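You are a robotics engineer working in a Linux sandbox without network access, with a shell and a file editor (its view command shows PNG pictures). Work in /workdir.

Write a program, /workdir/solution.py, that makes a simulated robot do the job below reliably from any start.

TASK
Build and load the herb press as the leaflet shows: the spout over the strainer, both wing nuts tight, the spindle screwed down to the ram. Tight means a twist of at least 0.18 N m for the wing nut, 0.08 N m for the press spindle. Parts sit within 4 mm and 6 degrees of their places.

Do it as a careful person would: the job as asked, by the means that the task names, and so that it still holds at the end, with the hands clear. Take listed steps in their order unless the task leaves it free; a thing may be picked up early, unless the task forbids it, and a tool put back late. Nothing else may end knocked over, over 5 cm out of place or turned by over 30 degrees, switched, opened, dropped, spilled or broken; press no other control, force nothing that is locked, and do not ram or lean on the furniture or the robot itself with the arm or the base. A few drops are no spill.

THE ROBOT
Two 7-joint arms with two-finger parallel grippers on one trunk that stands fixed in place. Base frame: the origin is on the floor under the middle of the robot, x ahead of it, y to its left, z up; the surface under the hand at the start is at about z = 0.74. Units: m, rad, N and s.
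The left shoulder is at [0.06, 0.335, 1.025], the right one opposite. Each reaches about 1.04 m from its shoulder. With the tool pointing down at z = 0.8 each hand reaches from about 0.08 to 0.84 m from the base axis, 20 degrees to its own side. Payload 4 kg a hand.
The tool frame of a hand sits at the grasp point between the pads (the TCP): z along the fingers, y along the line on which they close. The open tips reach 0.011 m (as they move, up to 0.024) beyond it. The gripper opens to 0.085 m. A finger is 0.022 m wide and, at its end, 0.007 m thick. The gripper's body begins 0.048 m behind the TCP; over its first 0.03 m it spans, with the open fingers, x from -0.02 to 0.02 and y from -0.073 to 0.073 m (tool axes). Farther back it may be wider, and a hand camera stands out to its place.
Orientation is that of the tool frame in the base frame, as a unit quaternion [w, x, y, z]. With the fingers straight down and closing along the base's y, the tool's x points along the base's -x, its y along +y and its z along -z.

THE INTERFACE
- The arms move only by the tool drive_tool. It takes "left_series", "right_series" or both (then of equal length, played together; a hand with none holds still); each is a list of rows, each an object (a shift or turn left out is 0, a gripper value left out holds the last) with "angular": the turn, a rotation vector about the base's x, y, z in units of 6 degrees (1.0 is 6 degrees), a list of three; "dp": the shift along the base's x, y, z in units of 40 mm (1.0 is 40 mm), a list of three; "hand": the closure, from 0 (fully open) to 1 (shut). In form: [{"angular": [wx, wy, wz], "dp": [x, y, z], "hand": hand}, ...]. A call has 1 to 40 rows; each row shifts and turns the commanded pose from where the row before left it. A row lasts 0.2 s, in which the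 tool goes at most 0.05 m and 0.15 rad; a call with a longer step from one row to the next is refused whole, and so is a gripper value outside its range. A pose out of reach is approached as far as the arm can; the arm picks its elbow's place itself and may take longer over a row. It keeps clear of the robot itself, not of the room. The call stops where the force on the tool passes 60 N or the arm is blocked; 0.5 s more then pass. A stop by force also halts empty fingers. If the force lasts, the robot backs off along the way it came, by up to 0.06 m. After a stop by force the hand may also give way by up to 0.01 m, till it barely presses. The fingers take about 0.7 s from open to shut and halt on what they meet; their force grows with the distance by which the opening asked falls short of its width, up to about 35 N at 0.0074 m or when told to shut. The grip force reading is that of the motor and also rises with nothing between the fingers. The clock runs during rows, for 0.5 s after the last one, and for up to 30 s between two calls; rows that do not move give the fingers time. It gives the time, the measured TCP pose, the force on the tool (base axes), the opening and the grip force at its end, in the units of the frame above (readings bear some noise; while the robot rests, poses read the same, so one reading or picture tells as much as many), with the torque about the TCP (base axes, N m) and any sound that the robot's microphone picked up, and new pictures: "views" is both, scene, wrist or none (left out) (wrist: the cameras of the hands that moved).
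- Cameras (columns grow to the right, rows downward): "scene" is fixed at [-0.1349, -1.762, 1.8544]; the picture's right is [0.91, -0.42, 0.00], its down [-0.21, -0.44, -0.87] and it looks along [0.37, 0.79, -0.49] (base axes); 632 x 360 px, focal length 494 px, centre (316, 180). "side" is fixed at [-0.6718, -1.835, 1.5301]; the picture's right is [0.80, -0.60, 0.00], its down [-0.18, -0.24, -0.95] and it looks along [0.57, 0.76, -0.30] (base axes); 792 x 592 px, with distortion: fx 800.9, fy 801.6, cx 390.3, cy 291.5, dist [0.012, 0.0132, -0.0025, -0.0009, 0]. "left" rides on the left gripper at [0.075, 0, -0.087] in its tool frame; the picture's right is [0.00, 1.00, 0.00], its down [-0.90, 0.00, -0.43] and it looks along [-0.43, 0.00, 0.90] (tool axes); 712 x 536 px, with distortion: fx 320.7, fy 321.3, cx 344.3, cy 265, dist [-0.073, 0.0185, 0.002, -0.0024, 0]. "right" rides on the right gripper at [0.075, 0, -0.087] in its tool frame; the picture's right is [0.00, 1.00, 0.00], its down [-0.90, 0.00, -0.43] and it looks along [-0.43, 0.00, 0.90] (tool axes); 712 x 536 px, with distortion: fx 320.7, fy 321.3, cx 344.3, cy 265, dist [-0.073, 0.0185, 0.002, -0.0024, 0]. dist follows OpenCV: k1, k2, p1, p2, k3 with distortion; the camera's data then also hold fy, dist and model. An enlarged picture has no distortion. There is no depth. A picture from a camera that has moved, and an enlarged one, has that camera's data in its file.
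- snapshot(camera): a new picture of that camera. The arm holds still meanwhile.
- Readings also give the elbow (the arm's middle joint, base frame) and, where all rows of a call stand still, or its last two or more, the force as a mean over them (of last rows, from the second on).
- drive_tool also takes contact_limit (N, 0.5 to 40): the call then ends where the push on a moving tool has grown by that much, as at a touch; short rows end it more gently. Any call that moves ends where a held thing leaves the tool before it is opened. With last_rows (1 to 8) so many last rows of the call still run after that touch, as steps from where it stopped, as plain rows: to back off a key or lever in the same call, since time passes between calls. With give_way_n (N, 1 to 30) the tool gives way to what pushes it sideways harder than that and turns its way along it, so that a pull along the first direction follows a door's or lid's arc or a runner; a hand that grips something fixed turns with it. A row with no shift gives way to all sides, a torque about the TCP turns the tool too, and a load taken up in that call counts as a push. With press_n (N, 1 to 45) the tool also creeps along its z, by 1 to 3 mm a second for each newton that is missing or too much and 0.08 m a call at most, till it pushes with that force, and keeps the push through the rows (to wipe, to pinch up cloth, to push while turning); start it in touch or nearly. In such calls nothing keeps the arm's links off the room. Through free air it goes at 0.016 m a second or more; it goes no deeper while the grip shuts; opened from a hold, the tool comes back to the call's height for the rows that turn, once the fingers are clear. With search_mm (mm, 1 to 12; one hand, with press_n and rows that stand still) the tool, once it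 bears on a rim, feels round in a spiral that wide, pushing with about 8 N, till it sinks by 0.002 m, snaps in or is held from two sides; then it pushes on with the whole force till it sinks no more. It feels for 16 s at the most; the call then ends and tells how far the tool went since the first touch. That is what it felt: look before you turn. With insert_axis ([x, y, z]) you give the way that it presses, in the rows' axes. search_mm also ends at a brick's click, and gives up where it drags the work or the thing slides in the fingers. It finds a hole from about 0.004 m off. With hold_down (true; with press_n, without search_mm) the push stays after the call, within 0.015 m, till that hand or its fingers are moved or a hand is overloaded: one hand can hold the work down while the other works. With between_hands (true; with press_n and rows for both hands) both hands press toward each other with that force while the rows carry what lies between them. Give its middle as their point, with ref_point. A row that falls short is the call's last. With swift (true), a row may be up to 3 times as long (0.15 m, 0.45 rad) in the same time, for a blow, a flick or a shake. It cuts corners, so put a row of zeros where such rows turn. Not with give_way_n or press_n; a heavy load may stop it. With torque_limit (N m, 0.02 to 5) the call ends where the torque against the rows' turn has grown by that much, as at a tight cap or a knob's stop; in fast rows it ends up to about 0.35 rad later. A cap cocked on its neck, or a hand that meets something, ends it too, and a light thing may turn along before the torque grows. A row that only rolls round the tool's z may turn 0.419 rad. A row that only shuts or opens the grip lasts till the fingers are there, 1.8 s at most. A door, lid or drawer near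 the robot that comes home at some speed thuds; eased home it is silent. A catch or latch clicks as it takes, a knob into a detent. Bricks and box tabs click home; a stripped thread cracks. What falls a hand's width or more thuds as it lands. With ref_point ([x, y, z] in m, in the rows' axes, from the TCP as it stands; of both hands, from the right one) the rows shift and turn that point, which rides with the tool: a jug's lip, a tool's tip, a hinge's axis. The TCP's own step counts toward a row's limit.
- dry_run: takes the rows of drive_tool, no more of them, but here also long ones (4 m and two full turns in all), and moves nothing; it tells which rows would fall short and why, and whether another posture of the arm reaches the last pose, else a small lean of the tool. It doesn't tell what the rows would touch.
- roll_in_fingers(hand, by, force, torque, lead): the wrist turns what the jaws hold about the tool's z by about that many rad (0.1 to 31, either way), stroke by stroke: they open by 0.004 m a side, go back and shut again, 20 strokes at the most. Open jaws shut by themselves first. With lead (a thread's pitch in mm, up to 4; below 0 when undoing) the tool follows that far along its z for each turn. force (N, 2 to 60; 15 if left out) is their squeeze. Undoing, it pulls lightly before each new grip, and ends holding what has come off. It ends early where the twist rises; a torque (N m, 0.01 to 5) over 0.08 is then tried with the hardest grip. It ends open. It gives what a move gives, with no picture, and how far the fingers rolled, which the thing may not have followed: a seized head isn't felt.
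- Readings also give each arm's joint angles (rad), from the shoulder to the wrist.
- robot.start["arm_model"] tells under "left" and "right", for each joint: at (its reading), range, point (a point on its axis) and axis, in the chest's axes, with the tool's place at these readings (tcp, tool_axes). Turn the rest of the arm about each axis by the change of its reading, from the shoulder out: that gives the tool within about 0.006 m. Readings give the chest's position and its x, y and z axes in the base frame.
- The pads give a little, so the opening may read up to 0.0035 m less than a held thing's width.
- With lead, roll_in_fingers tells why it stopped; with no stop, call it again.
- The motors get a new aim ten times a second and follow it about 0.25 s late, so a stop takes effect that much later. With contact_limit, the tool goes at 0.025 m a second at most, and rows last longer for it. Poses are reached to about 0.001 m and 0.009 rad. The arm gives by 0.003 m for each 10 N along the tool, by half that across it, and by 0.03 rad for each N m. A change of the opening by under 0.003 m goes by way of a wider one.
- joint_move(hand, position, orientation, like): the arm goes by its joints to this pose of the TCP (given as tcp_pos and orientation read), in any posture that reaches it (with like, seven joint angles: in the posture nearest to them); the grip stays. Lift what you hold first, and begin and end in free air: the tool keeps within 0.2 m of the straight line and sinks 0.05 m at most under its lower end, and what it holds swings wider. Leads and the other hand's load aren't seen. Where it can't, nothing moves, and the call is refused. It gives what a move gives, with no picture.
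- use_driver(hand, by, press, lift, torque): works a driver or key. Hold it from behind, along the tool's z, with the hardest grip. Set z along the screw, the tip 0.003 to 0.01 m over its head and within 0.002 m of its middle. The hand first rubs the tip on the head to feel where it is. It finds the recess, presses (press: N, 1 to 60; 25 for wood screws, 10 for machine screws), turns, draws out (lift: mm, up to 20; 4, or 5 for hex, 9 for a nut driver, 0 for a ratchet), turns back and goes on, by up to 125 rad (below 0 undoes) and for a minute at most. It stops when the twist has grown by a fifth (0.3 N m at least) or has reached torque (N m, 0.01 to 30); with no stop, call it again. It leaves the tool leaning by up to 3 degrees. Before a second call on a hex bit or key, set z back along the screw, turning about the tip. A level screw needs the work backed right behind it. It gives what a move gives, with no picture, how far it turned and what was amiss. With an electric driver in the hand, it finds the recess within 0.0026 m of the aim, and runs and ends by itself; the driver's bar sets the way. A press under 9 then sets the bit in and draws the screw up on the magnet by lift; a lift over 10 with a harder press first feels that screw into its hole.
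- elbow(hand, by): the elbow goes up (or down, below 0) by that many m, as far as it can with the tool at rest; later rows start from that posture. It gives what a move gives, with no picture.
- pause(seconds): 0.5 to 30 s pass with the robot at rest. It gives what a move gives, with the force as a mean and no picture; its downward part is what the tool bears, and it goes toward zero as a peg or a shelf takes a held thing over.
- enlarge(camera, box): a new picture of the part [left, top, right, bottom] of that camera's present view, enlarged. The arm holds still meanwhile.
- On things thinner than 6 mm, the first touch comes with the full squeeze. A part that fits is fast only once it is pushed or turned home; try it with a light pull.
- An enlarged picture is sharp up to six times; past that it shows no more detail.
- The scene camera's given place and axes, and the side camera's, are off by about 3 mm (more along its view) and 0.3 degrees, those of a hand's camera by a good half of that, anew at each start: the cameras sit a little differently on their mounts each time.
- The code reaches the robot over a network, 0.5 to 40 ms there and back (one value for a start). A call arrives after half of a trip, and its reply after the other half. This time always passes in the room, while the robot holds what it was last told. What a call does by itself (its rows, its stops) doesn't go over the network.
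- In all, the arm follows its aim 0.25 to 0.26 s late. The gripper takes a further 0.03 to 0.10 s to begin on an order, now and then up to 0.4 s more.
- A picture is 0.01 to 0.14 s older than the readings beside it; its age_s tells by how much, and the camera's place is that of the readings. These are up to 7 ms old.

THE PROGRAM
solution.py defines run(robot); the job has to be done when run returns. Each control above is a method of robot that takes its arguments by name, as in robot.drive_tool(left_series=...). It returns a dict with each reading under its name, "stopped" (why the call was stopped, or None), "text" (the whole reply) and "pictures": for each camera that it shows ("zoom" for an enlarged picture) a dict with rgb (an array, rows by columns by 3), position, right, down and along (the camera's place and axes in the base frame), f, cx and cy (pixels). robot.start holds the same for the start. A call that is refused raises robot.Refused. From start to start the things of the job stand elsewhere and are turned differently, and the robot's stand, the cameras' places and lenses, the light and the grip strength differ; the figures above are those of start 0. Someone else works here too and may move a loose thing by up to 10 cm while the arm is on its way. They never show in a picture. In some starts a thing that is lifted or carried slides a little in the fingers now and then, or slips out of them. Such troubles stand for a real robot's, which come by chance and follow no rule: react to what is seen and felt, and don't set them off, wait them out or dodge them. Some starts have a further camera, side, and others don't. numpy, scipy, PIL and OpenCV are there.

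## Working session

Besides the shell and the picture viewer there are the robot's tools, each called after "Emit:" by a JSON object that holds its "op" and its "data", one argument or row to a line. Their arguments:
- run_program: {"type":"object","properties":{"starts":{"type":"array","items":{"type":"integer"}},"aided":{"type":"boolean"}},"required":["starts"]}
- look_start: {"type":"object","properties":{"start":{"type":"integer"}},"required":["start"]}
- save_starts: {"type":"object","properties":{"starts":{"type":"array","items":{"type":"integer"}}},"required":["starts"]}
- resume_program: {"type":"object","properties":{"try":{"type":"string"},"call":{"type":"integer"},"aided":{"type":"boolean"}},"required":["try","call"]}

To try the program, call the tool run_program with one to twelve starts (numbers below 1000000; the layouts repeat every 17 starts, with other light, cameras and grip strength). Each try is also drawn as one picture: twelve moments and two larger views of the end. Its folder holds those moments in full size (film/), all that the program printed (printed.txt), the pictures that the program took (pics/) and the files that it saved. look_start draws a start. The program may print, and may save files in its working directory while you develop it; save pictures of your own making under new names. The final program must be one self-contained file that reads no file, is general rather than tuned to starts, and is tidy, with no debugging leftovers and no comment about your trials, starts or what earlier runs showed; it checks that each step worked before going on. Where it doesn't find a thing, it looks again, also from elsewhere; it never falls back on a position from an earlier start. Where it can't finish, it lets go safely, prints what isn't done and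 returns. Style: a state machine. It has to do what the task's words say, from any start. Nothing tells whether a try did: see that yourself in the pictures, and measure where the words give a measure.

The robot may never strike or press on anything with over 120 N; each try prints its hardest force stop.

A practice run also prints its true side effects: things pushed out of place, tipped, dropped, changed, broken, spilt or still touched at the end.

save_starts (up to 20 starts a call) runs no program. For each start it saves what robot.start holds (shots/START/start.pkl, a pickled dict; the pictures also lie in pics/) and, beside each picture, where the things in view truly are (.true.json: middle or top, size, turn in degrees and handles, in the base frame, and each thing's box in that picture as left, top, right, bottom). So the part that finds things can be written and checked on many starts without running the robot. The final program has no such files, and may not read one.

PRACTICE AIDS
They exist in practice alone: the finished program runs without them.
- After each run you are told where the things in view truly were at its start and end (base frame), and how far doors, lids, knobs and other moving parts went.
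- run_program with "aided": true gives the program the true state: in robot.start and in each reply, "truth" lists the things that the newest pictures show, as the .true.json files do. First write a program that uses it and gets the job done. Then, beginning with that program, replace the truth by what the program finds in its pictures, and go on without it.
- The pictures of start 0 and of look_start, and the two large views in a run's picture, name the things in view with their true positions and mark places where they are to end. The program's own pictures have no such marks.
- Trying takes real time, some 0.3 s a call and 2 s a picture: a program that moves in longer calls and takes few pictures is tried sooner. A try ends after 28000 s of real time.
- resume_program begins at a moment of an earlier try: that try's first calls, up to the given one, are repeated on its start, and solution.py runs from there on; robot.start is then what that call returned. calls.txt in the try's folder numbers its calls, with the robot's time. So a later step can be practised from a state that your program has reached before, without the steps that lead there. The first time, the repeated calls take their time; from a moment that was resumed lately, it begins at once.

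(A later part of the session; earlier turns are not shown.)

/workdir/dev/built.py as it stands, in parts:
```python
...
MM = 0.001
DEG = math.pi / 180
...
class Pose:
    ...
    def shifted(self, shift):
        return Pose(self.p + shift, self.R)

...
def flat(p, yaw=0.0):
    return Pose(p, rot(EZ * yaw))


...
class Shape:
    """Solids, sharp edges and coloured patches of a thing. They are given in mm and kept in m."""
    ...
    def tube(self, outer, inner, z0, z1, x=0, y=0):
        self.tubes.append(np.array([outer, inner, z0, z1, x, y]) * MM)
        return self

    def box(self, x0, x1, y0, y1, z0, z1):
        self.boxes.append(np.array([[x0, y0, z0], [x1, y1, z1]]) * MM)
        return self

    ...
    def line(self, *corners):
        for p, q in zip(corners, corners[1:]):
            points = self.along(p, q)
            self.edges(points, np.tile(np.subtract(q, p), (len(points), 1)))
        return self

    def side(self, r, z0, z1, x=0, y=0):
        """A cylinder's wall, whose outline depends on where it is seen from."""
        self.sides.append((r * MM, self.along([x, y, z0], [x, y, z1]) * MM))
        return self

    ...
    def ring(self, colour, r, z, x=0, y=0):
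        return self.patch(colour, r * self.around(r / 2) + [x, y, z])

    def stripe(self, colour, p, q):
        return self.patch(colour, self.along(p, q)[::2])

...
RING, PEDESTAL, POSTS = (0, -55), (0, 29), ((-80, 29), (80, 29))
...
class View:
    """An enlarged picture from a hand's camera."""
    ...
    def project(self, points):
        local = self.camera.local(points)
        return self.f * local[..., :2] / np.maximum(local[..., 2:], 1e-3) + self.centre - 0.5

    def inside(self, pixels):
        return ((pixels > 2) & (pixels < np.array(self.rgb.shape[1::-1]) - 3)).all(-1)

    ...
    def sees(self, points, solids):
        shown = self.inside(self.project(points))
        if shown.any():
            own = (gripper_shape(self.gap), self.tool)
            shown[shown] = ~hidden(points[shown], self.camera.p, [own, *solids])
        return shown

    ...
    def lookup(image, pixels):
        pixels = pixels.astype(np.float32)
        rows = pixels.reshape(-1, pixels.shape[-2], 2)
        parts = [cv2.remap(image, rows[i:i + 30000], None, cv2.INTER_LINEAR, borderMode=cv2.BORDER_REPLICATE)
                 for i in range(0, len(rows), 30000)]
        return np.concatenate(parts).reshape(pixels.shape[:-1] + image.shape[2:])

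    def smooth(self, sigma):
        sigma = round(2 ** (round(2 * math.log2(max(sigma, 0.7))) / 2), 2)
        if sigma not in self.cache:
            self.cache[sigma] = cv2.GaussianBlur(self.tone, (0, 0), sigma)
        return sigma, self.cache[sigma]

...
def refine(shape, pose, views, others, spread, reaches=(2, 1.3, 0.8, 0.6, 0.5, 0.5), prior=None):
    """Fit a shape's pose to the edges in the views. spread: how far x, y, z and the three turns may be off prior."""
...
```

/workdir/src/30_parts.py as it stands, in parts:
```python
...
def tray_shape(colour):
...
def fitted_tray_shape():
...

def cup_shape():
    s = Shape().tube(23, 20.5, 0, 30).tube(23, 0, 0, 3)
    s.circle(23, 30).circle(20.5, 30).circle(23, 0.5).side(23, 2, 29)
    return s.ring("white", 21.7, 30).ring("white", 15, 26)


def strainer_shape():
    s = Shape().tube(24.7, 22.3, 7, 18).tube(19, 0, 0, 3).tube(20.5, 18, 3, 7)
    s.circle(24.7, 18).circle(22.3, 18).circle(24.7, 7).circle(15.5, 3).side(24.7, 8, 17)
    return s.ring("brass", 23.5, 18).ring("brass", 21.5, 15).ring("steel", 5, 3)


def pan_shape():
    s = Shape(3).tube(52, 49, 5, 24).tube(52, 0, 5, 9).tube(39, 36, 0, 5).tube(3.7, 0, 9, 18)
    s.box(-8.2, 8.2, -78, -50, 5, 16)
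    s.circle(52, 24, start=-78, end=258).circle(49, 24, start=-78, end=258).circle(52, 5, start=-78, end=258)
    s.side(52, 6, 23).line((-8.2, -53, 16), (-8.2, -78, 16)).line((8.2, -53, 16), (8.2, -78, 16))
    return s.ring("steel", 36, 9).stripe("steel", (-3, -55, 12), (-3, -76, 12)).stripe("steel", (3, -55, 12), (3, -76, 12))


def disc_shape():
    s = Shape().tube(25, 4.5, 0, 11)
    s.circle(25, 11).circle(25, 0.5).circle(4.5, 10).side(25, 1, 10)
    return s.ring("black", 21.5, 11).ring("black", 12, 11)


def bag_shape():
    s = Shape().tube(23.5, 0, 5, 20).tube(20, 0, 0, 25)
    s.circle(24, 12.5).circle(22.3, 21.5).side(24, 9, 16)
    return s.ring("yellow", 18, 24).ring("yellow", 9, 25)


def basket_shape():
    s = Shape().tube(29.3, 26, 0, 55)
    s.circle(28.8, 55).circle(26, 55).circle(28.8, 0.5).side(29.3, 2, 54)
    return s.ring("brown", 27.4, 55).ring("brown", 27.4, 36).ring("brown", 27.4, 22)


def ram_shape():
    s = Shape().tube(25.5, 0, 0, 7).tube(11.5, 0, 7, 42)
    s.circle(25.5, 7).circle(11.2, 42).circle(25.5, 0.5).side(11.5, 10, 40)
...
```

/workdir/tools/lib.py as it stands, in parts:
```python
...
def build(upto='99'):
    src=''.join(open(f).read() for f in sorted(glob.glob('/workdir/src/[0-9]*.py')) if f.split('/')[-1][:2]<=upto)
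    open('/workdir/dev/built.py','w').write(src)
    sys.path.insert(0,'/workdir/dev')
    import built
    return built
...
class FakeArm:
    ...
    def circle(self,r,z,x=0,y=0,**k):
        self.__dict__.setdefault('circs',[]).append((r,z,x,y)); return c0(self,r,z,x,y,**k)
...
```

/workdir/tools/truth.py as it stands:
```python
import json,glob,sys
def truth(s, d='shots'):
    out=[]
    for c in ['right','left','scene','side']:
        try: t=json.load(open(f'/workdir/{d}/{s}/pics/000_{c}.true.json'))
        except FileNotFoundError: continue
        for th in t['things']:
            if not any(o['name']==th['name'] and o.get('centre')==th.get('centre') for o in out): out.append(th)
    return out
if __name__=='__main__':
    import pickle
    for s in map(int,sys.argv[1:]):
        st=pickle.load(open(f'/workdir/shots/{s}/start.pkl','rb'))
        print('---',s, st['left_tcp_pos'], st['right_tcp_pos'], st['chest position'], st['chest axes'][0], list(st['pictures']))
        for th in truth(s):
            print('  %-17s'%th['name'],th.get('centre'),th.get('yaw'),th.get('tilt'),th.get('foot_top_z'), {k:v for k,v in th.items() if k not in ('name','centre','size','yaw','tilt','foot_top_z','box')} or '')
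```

View /workdir/view/a.png

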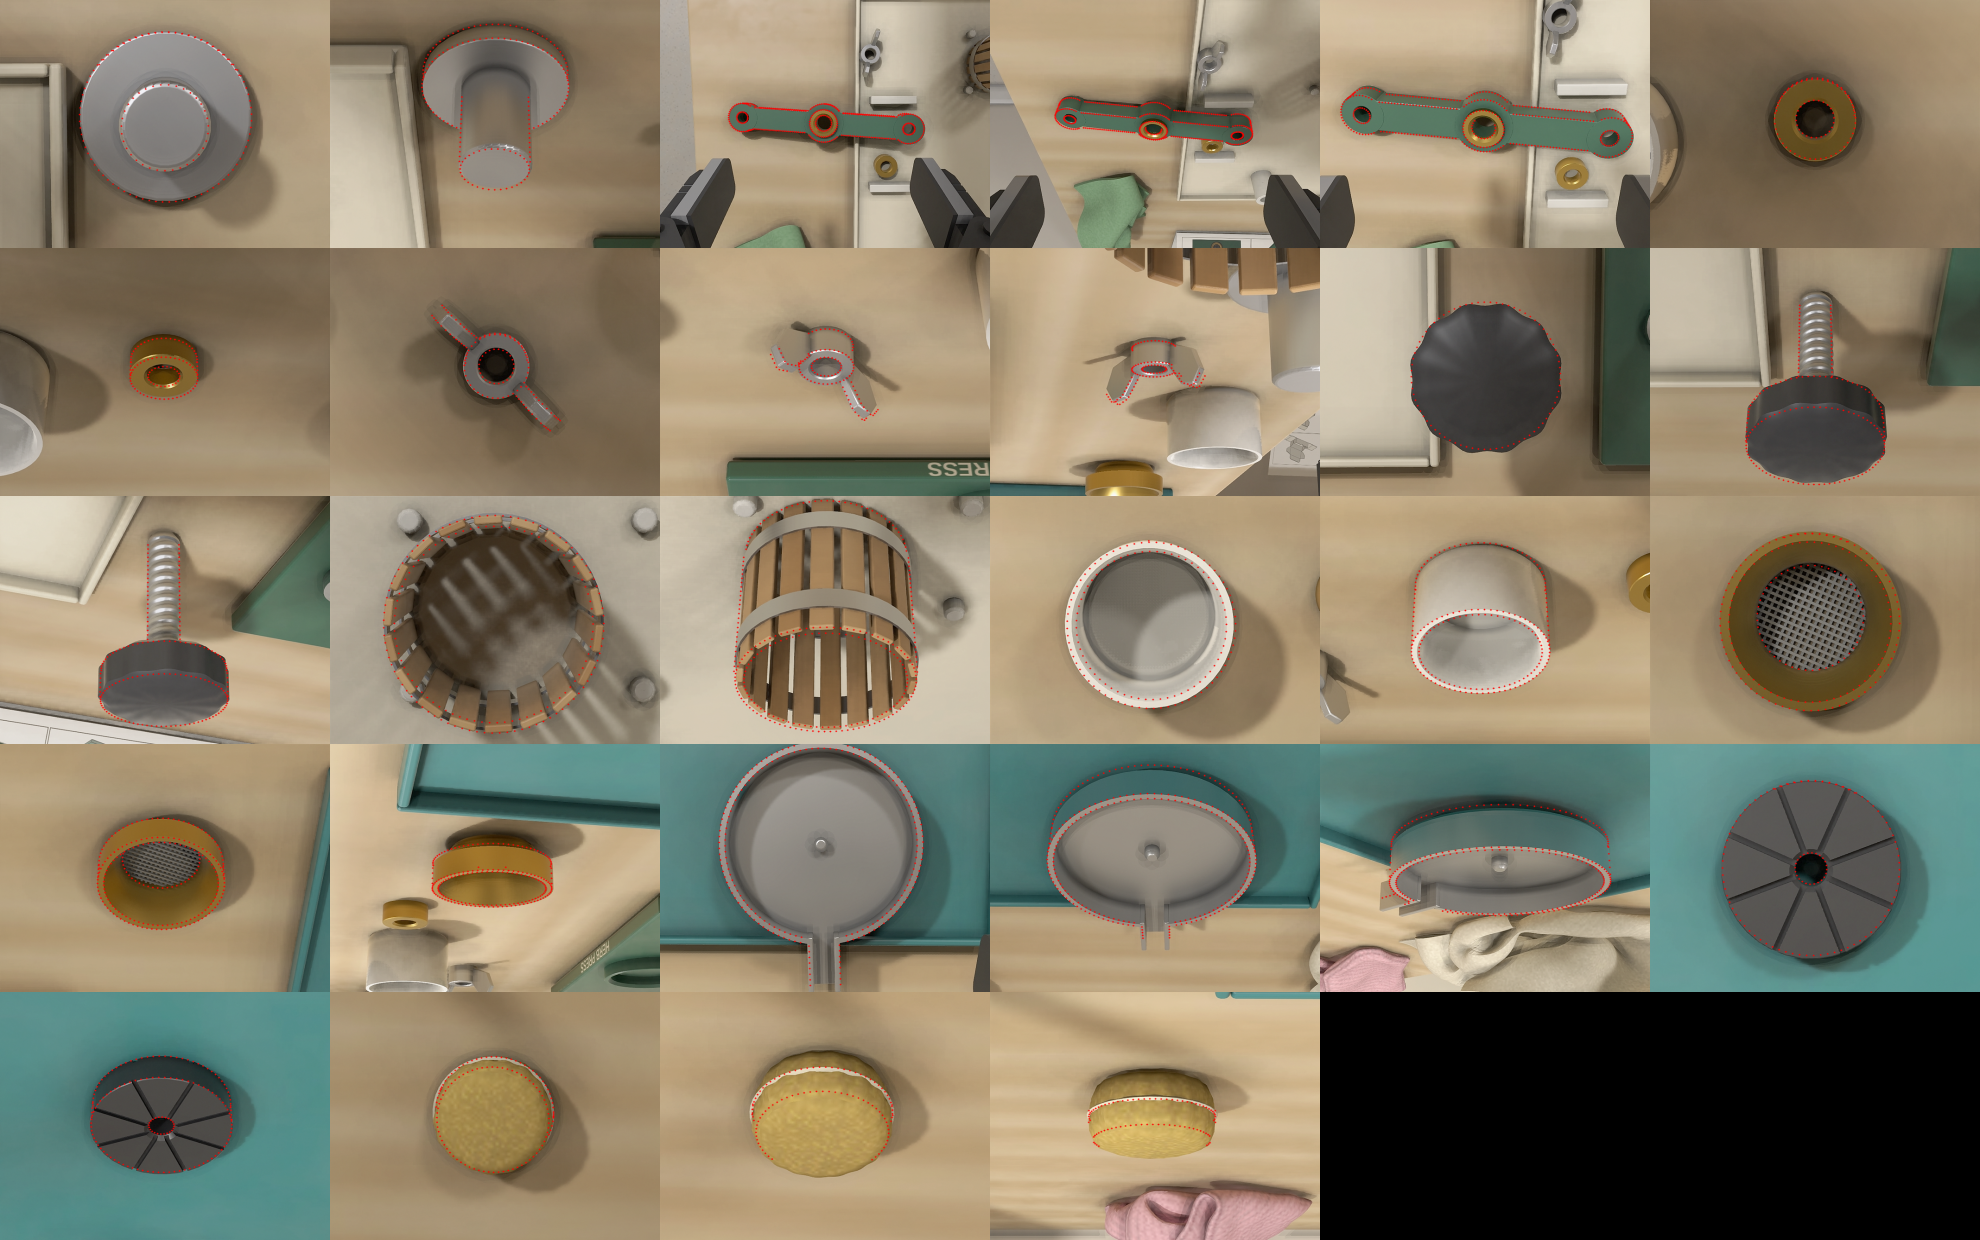

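```bash
cd /workdir && python3 - <<'E'
p=open('/workdir/src/30_parts.py').read()
a=p.index("def cup_shape")
p=p[:a]+'''def cup_shape():
    s = Shape().tube(23, 20.8, 0, 30).tube(23, 0, 0, 3)
    s.circle(23, 30).circle(20.8, 30).circle(22.9, 0.7).side(23, 2, 29)
    return s.ring("white", 21.9, 30)


def strainer_shape():
    s = Shape().tube(25, 22.5, 7.5, 18).tube(19, 0, 0, 2.4).tube(20, 17, 2, 7.5)
    s.circle(25, 18).circle(22.5, 18).circle(25, 7.8).circle(15.5, 2.4).side(25, 8, 17)
    return s.ring("brass", 23.7, 18).ring("brass", 22.3, 13).ring("steel", 5, 3)


def pan_shape():
    s = Shape(3).tube(52, 49.2, 5, 24).tube(52, 0, 5, 9).tube(39, 36, 0, 5).tube(3.7, 0, 9, 18)
    s.box(-8.5, 8.5, -78, -50, 5, 9).box(-8.5, -6.5, -78, -50, 9, 16).box(6.5, 8.5, -78, -50, 9, 16)
    s.circle(52, 23.9, start=-78, end=258).circle(49.2, 23.9, start=-78, end=258).side(52, 6, 23)
    s.line((-8.5, -53, 16), (-8.5, -78, 16)).line((8.5, -53, 16), (8.5, -78, 16))
    for x in (-7, 0, 7):
        s.stripe("steel", (x, -53, 15), (x, -77, 15))
    return s.ring("steel", 36, 9).ring("steel", 15, 9)


def disc_shape():
    s = Shape().tube(25.2, 4.5, 0, 11.2)
    s.circle(25.25, 11.3).circle(25.2, 0.7).circle(4.5, 10.3).side(25.2, 1, 10)
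    return s.ring("black", 21.5, 11.3).ring("black", 12, 11.3)


def bag_shape():
    s = Shape().tube(23.3, 0, 5, 20).tube(20, 0, 0, 25)
    s.circle(24, 12.5).circle(22.6, 21.8).side(24, 9, 16)
    return s.ring("yellow", 18, 25).ring("yellow", 9, 25)


def basket_shape():
    s = Shape().tube(29, 26.5, 0, 54.5)
    s.circle(28.8, 54.5).circle(26.5, 54.5).circle(28.5, 0).side(29.2, 2, 54)
    return s.ring("brown", 27.6, 54.5).ring("brown", 26.3, 36).ring("brown", 29.2, 25)


def ram_shape():
    s = Shape().tube(25.5, 0, 0, 7).tube(11.8, 0, 7, 41.5)
    s.circle(25.4, 7.2).circle(11.6, 41.3).circle(25.5, 1.2).side(12, 10, 40)
    return s.ring("steel", 22, 7.5).ring("steel", 6, 42)


def beam_shape():
    s = Shape().box(-70, -14, -10.7, 10.7, 0, 15.7).box(14, 70, -10.7, 10.7, 0, 15.7)
    s.tube(18.8, 7.5, 0, 15.7).tube(13, 7.5, 15, 19.8).circle(12.9, 19.8).circle(7.5, 17.8).ring("brass", 11, 20)
    for sign in (1, -1):
        s.tube(14.4, 5.7, 0, 15.7, sign * 80).circle(5.7, 15.7, sign * 80).side(14.4, 1, 15, sign * 80)
        for z in (0.3, 15.5):
            s.circle(14.4, z, sign * 80, start=90 - sign * 90 - 125, end=90 - sign * 90 + 125)
            s.circle(18.8, z, start=sign * 90 - 50, end=sign * 90 + 50)
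            s.line((-69, sign * 10.8, z), (-17, sign * 10.8, z)).line((17, sign * 10.8, z), (69, sign * 10.8, z))
        s.stripe("green", (sign * 20, 0, 16), (sign * 72, 0, 16)).ring("green", 10, 16, sign * 80)
    return s


def collar_shape():
    s = Shape(1.5).tube(11.3, 5.3, 0, 8)
    s.circle(11.4, 7.8).circle(5.35, 7).circle(11.3, 0.3).side(11.35, 1, 8)
    return s.ring("brass", 9, 8.5)


def nut_shape():
    s = Shape(1.5).tube(9.5, 5.2, 0, 10).circle(9.5, 9.7).circle(5.25, 9.7).circle(9.5, 0.6).ring("steel", 7.3, 10)
    for sign in (1, -1):
        s.box(*sorted((sign * 9, sign * 15)), -2, 2, 2, 13).box(*sorted((sign * 14, sign * 23)), -2, 2, 10, 19)
        for y in (-2, 2):
            s.line((sign * 9.5, y, 11), (sign * 15, y, 19), (sign * 20, y, 21), (sign * 23.5, y, 16))
        s.stripe("steel", (sign * 11, 0, 14), (sign * 21, 0, 21))
    return s


def spindle_shape():
    s = Shape().tube(6.8, 0, 0, 63).tube(25, 0, 63, 76)
    s.circle(25, 76).circle(25.2, 63).side(6.8, 3, 58).side(25.4, 64, 76)
    return s.ring("black", 21, 77).ring("black", 10, 78)
'''
open('/workdir/src/30_parts.py','w').write(p)
E
cat >> tools/lib.py <<'E'
NAMES={'press frame':'frame','press ram':'ram','press beam':'beam','brass collar':'collar','wing nut':'nut','press spindle':'spindle','stave basket':'basket','oil cup':'cup','brass strainer':'strainer','drip pan':'pan','drain disc':'disc','herb bag':'bag','teal parts tray':'teal','cream parts tray':'cream'}
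def true_pose(S,t):
    k=NAMES[t['name']]
    pose=S.flat([*t['centre'][:2],t['foot_top_z'][0]],t['yaw']*S.DEG)
    if t['tilt']>1 and k in('beam','nut'): pose.p[2]=t['centre'][2]-.0103
    if k=='pan': pose=pose.shifted(pose.R[:,1]*.013)
    return k,pose
E
cat > dev/t9.py <<'E'
import sys; sys.path.insert(0,'/workdir/tools')
from lib import *
S=build('40'); from built import *
np.set_printoptions(precision=2,suppress=True,linewidth=150)
SH={k:getattr(S,k+'_shape')() for k in NAMES.values() if k not in('teal','cream')}; SH['teal']=tray_shape('teal'); SH['cream']=fitted_tray_shape()
out={}; woods=[]
for s in range(17):
    if s==14: continue
    V=pickle.load(open(f'data/survey{s}.pkl','rb'))
    things=[true_pose(S,t) for t in truth(s) if t['name'] in NAMES]; things=[(k,SH[k],p) for k,p in things]
    for hand in('left','right'):
        a=FakeArm(S,hand); vs=[View(z,a) for h,z,p,R,g in V if h==hand]
        g=np.stack(np.meshgrid(np.arange(.4,.8,.01),np.arange(-.5,.5,.01),[.74]),-1).reshape(-1,3)
        tones=[]
        for v in vs:
            px=v.project(g); tones.append(v.lookup(v.smooth(1)[1],px[v.inside(px)]))
        t=np.vstack(tones); f=np.c_[t[:,0]-t[:,1],t[:,2]-t[:,1],t[:,1]]
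        m=np.array([.17,-.3])
        for r in (.15,.1,.06,.04,.04):
            k=np.linalg.norm(f[:,:2]-m,axis=1)<r; m=np.median(f[k,:2],0)
        w=np.r_[m,np.median(f[k,2])]; woods.append(np.r_[w,k.mean()]); out.setdefault('wood',[]).append(f[np.linalg.norm(f[:,:2]-m,axis=1)<.08][::20]-w)
        for k,sh,p in things:
            q=refine(sh,p,vs,[],[.004,.004,1e-4,1e-4,1e-4,.02],(3,2,1.5,1)) if k not in('teal','cream','frame') else p
            for v in vs:
                P=q(sh.patch_points); ok=v.sees(P,[(x,y if x is not sh else q) for kk,x,y in things if x is not sh or y is p])
                if not ok.any(): continue
                t=v.lookup(v.smooth(.7)[1],v.project(P[ok])); f=np.c_[t[:,0]-t[:,1],t[:,2]-t[:,1],t[:,1]]-w
                cs=np.array(sh.patch_colours)[ok]
                for c in set(cs): out.setdefault(f'{c}/{k}',[]).append(f[cs==c])
woods=np.array(woods); print('wood',woods.min(0),woods.mean(0),woods.max(0))
pickle.dump(out,open('dev/colours.pkl','wb'))
for k in sorted(out):
    f=np.vstack(out[k]); print('%-16s'%k,len(f),*[np.percentile(f[:,i],[5,25,50,75,95]) for i in range(3)])
E
time python3 dev/t9.py
```

```text
wood [ 0.11 -0.35  4.73  0.28] [ 0.16 -0.29  4.98  0.36] [ 0.21 -0.22  5.15  0.44]
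black/disc       3021 [-0.16 -0.14 -0.13 -0.12 -0.1 ] [0.21 0.25 0.26 0.27 0.28] [-1.17 -1.04 -0.96 -0.88 -0.75]
black/spindle    2514 [-0.15 -0.14 -0.13 -0.12 -0.09] [0.17 0.23 0.26 0.27 0.28] [-1.09 -0.98 -0.89 -0.77 -0.36]
brass/beam       1105 [-0.21  0.02  0.06  0.08  0.11] [-0.51 -0.45 -0.4  -0.32 -0.1 ] [-0.82 -0.45 -0.3  -0.23 -0.11]
brass/collar     2686 [-0.09  0.08  0.1   0.11  0.12] [-0.54 -0.49 -0.46 -0.41  0.18] [-0.72 -0.46 -0.34 -0.23 -0.09]
brass/strainer   3063 [-0.12  0.06  0.09  0.12  0.18] [-0.77 -0.56 -0.38 -0.3   0.03] [-1.02 -0.76 -0.53 -0.37 -0.15]
brown/basket     3838 [-0.08  0.06  0.1   0.14  0.19] [-0.25 -0.15 -0.1  -0.04  0.15] [-1.09 -0.72 -0.48 -0.23  0.03]
cream/cream      3676 [-0.11 -0.1  -0.09 -0.09 -0.07] [0.08 0.11 0.13 0.13 0.15] [-0.32  0.1   0.29  0.39  0.48]
green/beam       3471 [-0.53 -0.51 -0.49 -0.46 -0.29] [0.02 0.04 0.05 0.06 0.1 ] [-0.7  -0.47 -0.35 -0.28 -0.19]
green/frame      7014 [-0.55 -0.51 -0.48 -0.44 -0.33] [0.03 0.04 0.05 0.06 0.11] [-0.85 -0.61 -0.47 -0.39 -0.3 ]
steel/nut        2940 [-0.14 -0.12 -0.11 -0.09 -0.07] [0.14 0.18 0.2  0.23 0.26] [-0.52 -0.27 -0.13 -0.02  0.21]
steel/pan        4674 [-0.16 -0.12 -0.11 -0.1  -0.1 ] [0.18 0.2  0.21 0.23 0.26] [-0.8  -0.34 -0.24 -0.16 -0.02]
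steel/ram        3038 [-0.14 -0.12 -0.11 -0.1  -0.09] [0.18 0.19 0.21 0.23 0.26] [-0.46 -0.27 -0.15 -0.03  0.13]
steel/strainer   1334 [-0.2  -0.14 -0.11 -0.09 -0.06] [0.13 0.18 0.2  0.23 0.26] [-1.16 -0.76 -0.64 -0.54 -0.3 ]
teal/teal        3696 [-0.78 -0.73 -0.69 -0.65 -0.48] [0.23 0.26 0.26 0.27 0.28] [-0.77 -0.38 -0.29 -0.22 -0.14]
white/cup        1640 [-0.23 -0.14 -0.12 -0.11 -0.06] [0.11 0.19 0.21 0.22 0.23] [-0.53  0.01  0.22  0.34  0.48]
wood             5439 [-0.03 -0.02 -0.    0.01  0.03] [-0.04 -0.02  0.    0.02  0.04] [-0.5  -0.16 -0.    0.09  0.19]
yellow/bag       2742 [-0.1   0.03  0.04  0.05  0.07] [-0.39 -0.37 -0.36 -0.34  0.19] [-0.59 -0.2  -0.07  0.02  0.12]
real	1m5.051s
user	0m59.388s
sys	0m0.580s
```

```bash
cd /workdir && python3 - <<'E'
import pickle,numpy as np
np.set_printoptions(precision=2,suppress=True,linewidth=170)
for s in range(17):
    st=pickle.load(open(f'shots/{s}/start.pkl','rb'))
    print(s,np.array(st['left_joint angles']),np.array(st['right_joint angles']),np.array(st['left_tcp_pos']),np.array(st['right_tcp_pos']))
for h in('left','right'):
    m=st['arm_model'][h]; print(h,m['range']); print(np.c_[m['point'],m['axis']])
E
cat runs/011_start3/printed.txt | cut -c1-200
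```

```text
0 [-0.08  0.49 -0.66  1.33  0.3   1.42  2.57] [-0.64  0.6  -1.4   1.45  0.59  1.57  2.42] [0.51 0.18 1.04] [ 0.47 -0.27  1.07]
1 [-0.47  0.55 -1.18  1.4   0.5   1.52  2.47] [-0.27  0.54 -0.95  1.36  0.44  1.46  2.48] [0.49 0.24 1.06] [ 0.51 -0.2   1.04]
2 [-0.65  0.57 -1.25  1.61  0.55  1.37  2.47] [-0.33  0.54 -0.96  1.46  0.44  1.38  2.49] [0.47 0.28 1.01] [ 0.5  -0.21  1.02]
3 [ 0.14  0.59 -0.53  1.27  0.29  1.35  2.49] [ 0.79  0.3   1.24  1.64 -0.29  1.4  -2.65] [0.53 0.11 1.  ] [ 0.44 -0.38  1.06]
4 [ 0.27  0.37 -0.41  1.24  0.14  1.56  2.48] [-0.83  0.53 -1.46  1.47  0.52  1.6   2.54] [0.45 0.1  1.11] [ 0.45 -0.31  1.09]
5 [ 0.06  0.26 -0.48  1.45  0.12  1.47  2.61] [-0.15  0.53 -0.81  1.32  0.38  1.45  2.51] [0.43 0.17 1.09] [ 0.51 -0.18  1.04]
6 [ 0.36  0.41 -0.33  1.35  0.13  1.4   2.46] [ 2.06 -0.69  1.34  1.68  0.67  1.63  2.4 ] [0.45 0.08 1.05] [ 0.42 -0.34  1.07]
7 [ 0.11  0.29 -0.48  1.43  0.13  1.45  2.56] [-0.48  0.32 -1.11  1.55  0.28  1.45  2.5 ] [0.44 0.15 1.08] [ 0.41 -0.2   1.08]
8 [-0.02  0.29 -0.62  1.39  0.17  1.51  2.55] [-0.69  0.58 -1.39  1.49  0.58  1.54  2.45] [0.43 0.16 1.1 ] [ 0.47 -0.28  1.06]
9 [-0.07  0.27 -0.65  1.47  0.16  1.45  2.57] [-0.44  0.55 -1.04  1.55  0.48  1.32  2.49] [0.43 0.17 1.09] [ 0.49 -0.24  1.  ]
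10 [ 0.28  0.65 -0.52  0.96  0.3   1.59  2.44] [-0.83  0.55 -1.48  1.5   0.55  1.58  2.52] [0.54 0.06 1.06] [ 0.45 -0.31  1.09]
11 [ 0.29  0.37 -0.39  1.25  0.14  1.55  2.48] [-0.61  0.57 -1.28  1.51  0.55  1.46  2.46] [0.45 0.1  1.1 ] [ 0.48 -0.26  1.04]
12 [ 0.67  0.34 -0.12  1.57  0.04  1.23  2.34] [ 2.03 -0.68  1.32  1.68  0.66  1.64  2.42] [0.37 0.03 1.01] [ 0.42 -0.35  1.07]
13 [-0.88  0.76 -1.49  1.47  0.76  1.59  2.58] [-0.02  0.35 -0.69  1.42  0.22  1.45  2.47] [0.49 0.38 1.04] [ 0.44 -0.14  1.08]
14 [-0.16  0.39 -0.51  1.58  0.2   1.23  2.76] [-0.01  0.35 -0.68  1.49  0.22  1.38  2.47] [0.49 0.24 1.  ] [ 0.44 -0.14  1.05]
15 [-0.08  0.52 -0.7   1.32  0.33  1.42  2.53] [-0.69  0.67 -1.44  1.58  0.67  1.48  2.35] [0.52 0.17 1.04] [ 0.47 -0.27  1.03]
16 [ 0.04  0.19 -0.4   1.5   0.07  1.47  2.7 ] [-0.02  0.31 -0.66  1.39  0.19  1.5   2.52] [0.42 0.19 1.1 ] [ 0.43 -0.15  1.1 ]
left [[-3.05433, 3.05433], [-2.19911, 2.19911], [-3.05433, 3.05433], [0.03491, 2.53073], [-3.05433, 3.05433], [-2.04204, 2.04204], [-3.05433, 3.05433]]
[[ 0.06  0.33 -0.13  0.    0.   -1.  ]
 [ 0.06  0.34  0.    0.04  1.    0.  ]
 [ 0.1   0.34  0.21  0.19 -0.01  0.98]
 [ 0.14  0.33  0.41  0.42  0.91 -0.07]
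 [ 0.32  0.24  0.39  0.9  -0.42 -0.1 ]
 [ 0.42  0.19  0.38  0.43  0.91 -0.  ]
 [ 0.42  0.19  0.22  0.   -0.   -1.  ]]
right [[-3.05433, 3.05433], [-2.19911, 2.19911], [-3.05433, 3.05433], [0.03491, 2.53073], [-3.05433, 3.05433], [-2.04204, 2.04204], [-3.05433, 3.05433]]
[[ 0.06 -0.33 -0.13  0.    0.    1.  ]
 [ 0.06 -0.34  0.    0.02  1.    0.  ]
 [ 0.12 -0.34  0.2  -0.3   0.01 -0.95]
 [ 0.18 -0.34  0.4  -0.57  0.8   0.19]
 [ 0.35 -0.21  0.39 -0.81 -0.59  0.07]
 [ 0.43 -0.15  0.38 -0.59  0.81  0.  ]
 [ 0.43 -0.15  0.22 -0.   -0.    1.  ]]
None [-0. -0.  0.] [ 0.    -0.001 -0.001] [0.035, 0.234, -0.609, 1.494, 0.134, 1.454, 2.494] [0.735, 0.201, 1.29, 1.63, -0.195, 1.456, -2.567]
None [-0.001 -0.     0.   ] [0.    0.    0.001] [-1.307, 0.363, -1.375, 1.574, 0.356, 1.499, 3.061] [1.492, 0.567, 1.672, 1.532, -0.565, 1.662, -3.0]
None [ 0.  0. -0.] [-0.    -0.001 -0.001] [-0.705, 0.735, -1.178, 1.038, 0.719, 1.557, 2.908] [0.874, 0.817, 1.419, 0.984, -0.881, 1.693, -2.99]
None [-0.     0.     0.001] [0.    0.    0.001] [-0.049, 0.745, -1.056, 0.927, 0.761, 1.614, 2.421] [0.36, 0.731, 1.344, 1.093, -0.848, 1.646, -2.433]
real 12.523599863052368
```

```bash
cd /workdir && python3 - <<'E'
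import sys; sys.path.insert(0,'/workdir/tools')
from lib import *
S=build('40'); from built import *
for s in range(17):
    k,F=true_pose(S,[t for t in truth(s) if t['name']=='press frame'][0])
    o=[]
    for (x,y),z in ((PEDESTAL,0.979),(POSTS[0],0.953),(POSTS[1],0.953),(RING,0.80)):
        p=F([x*MM,y*MM,0]); p[2]=z+0.31
        o.append('/'.join('%.3f'%np.linalg.norm(p-[.06,sg*.335,1.025]) for sg in(1,-1)))
    print(s,F.p[:2],round(F.yaw/DEG),*o)
st=pickle.load(open('shots/0/start.pkl','rb')); m=st['arm_model']['left']; P=np.array(m['point']); print(P, np.linalg.norm(P[3]-P[1]),np.linalg.norm(P[5]-P[3]),np.linalg.norm(np.array(m['tcp'])-P[5]))
E
```

```text
0 [ 0.586 -0.058] -91 0.730/0.674 0.682/0.702 0.766/0.634 0.619/0.553
1 [ 0.424 -0.017] -12 0.558/0.571 0.486/0.523 0.611/0.605 0.544/0.449
2 [0.566 0.053] 143 0.634/0.664 0.698/0.680 0.550/0.638 0.595/0.696
3 [ 0.638 -0.112] 112 0.764/0.647 0.823/0.643 0.690/0.640 0.765/0.680
4 [0.538 0.025] 87 0.605/0.634 0.637/0.578 0.561/0.676 0.624/0.647
5 [0.577 0.033] 80 0.630/0.669 0.650/0.607 0.597/0.716 0.656/0.680
6 [ 0.613 -0.053] 83 0.702/0.653 0.732/0.603 0.659/0.689 0.730/0.672
7 [ 0.627 -0.012] -94 0.739/0.727 0.701/0.761 0.767/0.681 0.622/0.613
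8 [0.617 0.023] -93 0.715/0.735 0.678/0.772 0.742/0.687 0.596/0.624
9 [ 0.625 -0.005] -90 0.734/0.729 0.691/0.760 0.765/0.687 0.619/0.613
10 [ 0.527 -0.027] -155 0.671/0.615 0.698/0.679 0.633/0.532 0.549/0.576
11 [ 0.567 -0.024] -96 0.698/0.672 0.658/0.709 0.728/0.622 0.580/0.559
12 [ 0.507 -0.085] -82 0.685/0.600 0.621/0.619 0.734/0.569 0.587/0.469
13 [0.537 0.123] 92 0.562/0.692 0.588/0.634 0.522/0.737 0.578/0.708
14 [0.555 0.088] -90 0.637/0.723 0.599/0.764 0.662/0.670 0.512/0.616
15 [ 0.575 -0.105] -90 0.748/0.647 0.694/0.670 0.789/0.612 0.642/0.521
16 [0.578 0.055] -2 0.634/0.717 0.558/0.654 0.693/0.767 0.621/0.621
[[ 0.06    0.33   -0.1284]
 [ 0.0596  0.3354  0.    ]
 [ 0.1586  0.3495  0.1852]
 [ 0.255   0.352   0.3723]
 [ 0.4253  0.2355  0.3422]
 [ 0.5133  0.1788  0.326 ]
 [ 0.5132  0.1787  0.1585]] 0.4207897455974896 0.3144214051237606 0.30950003231017603
```

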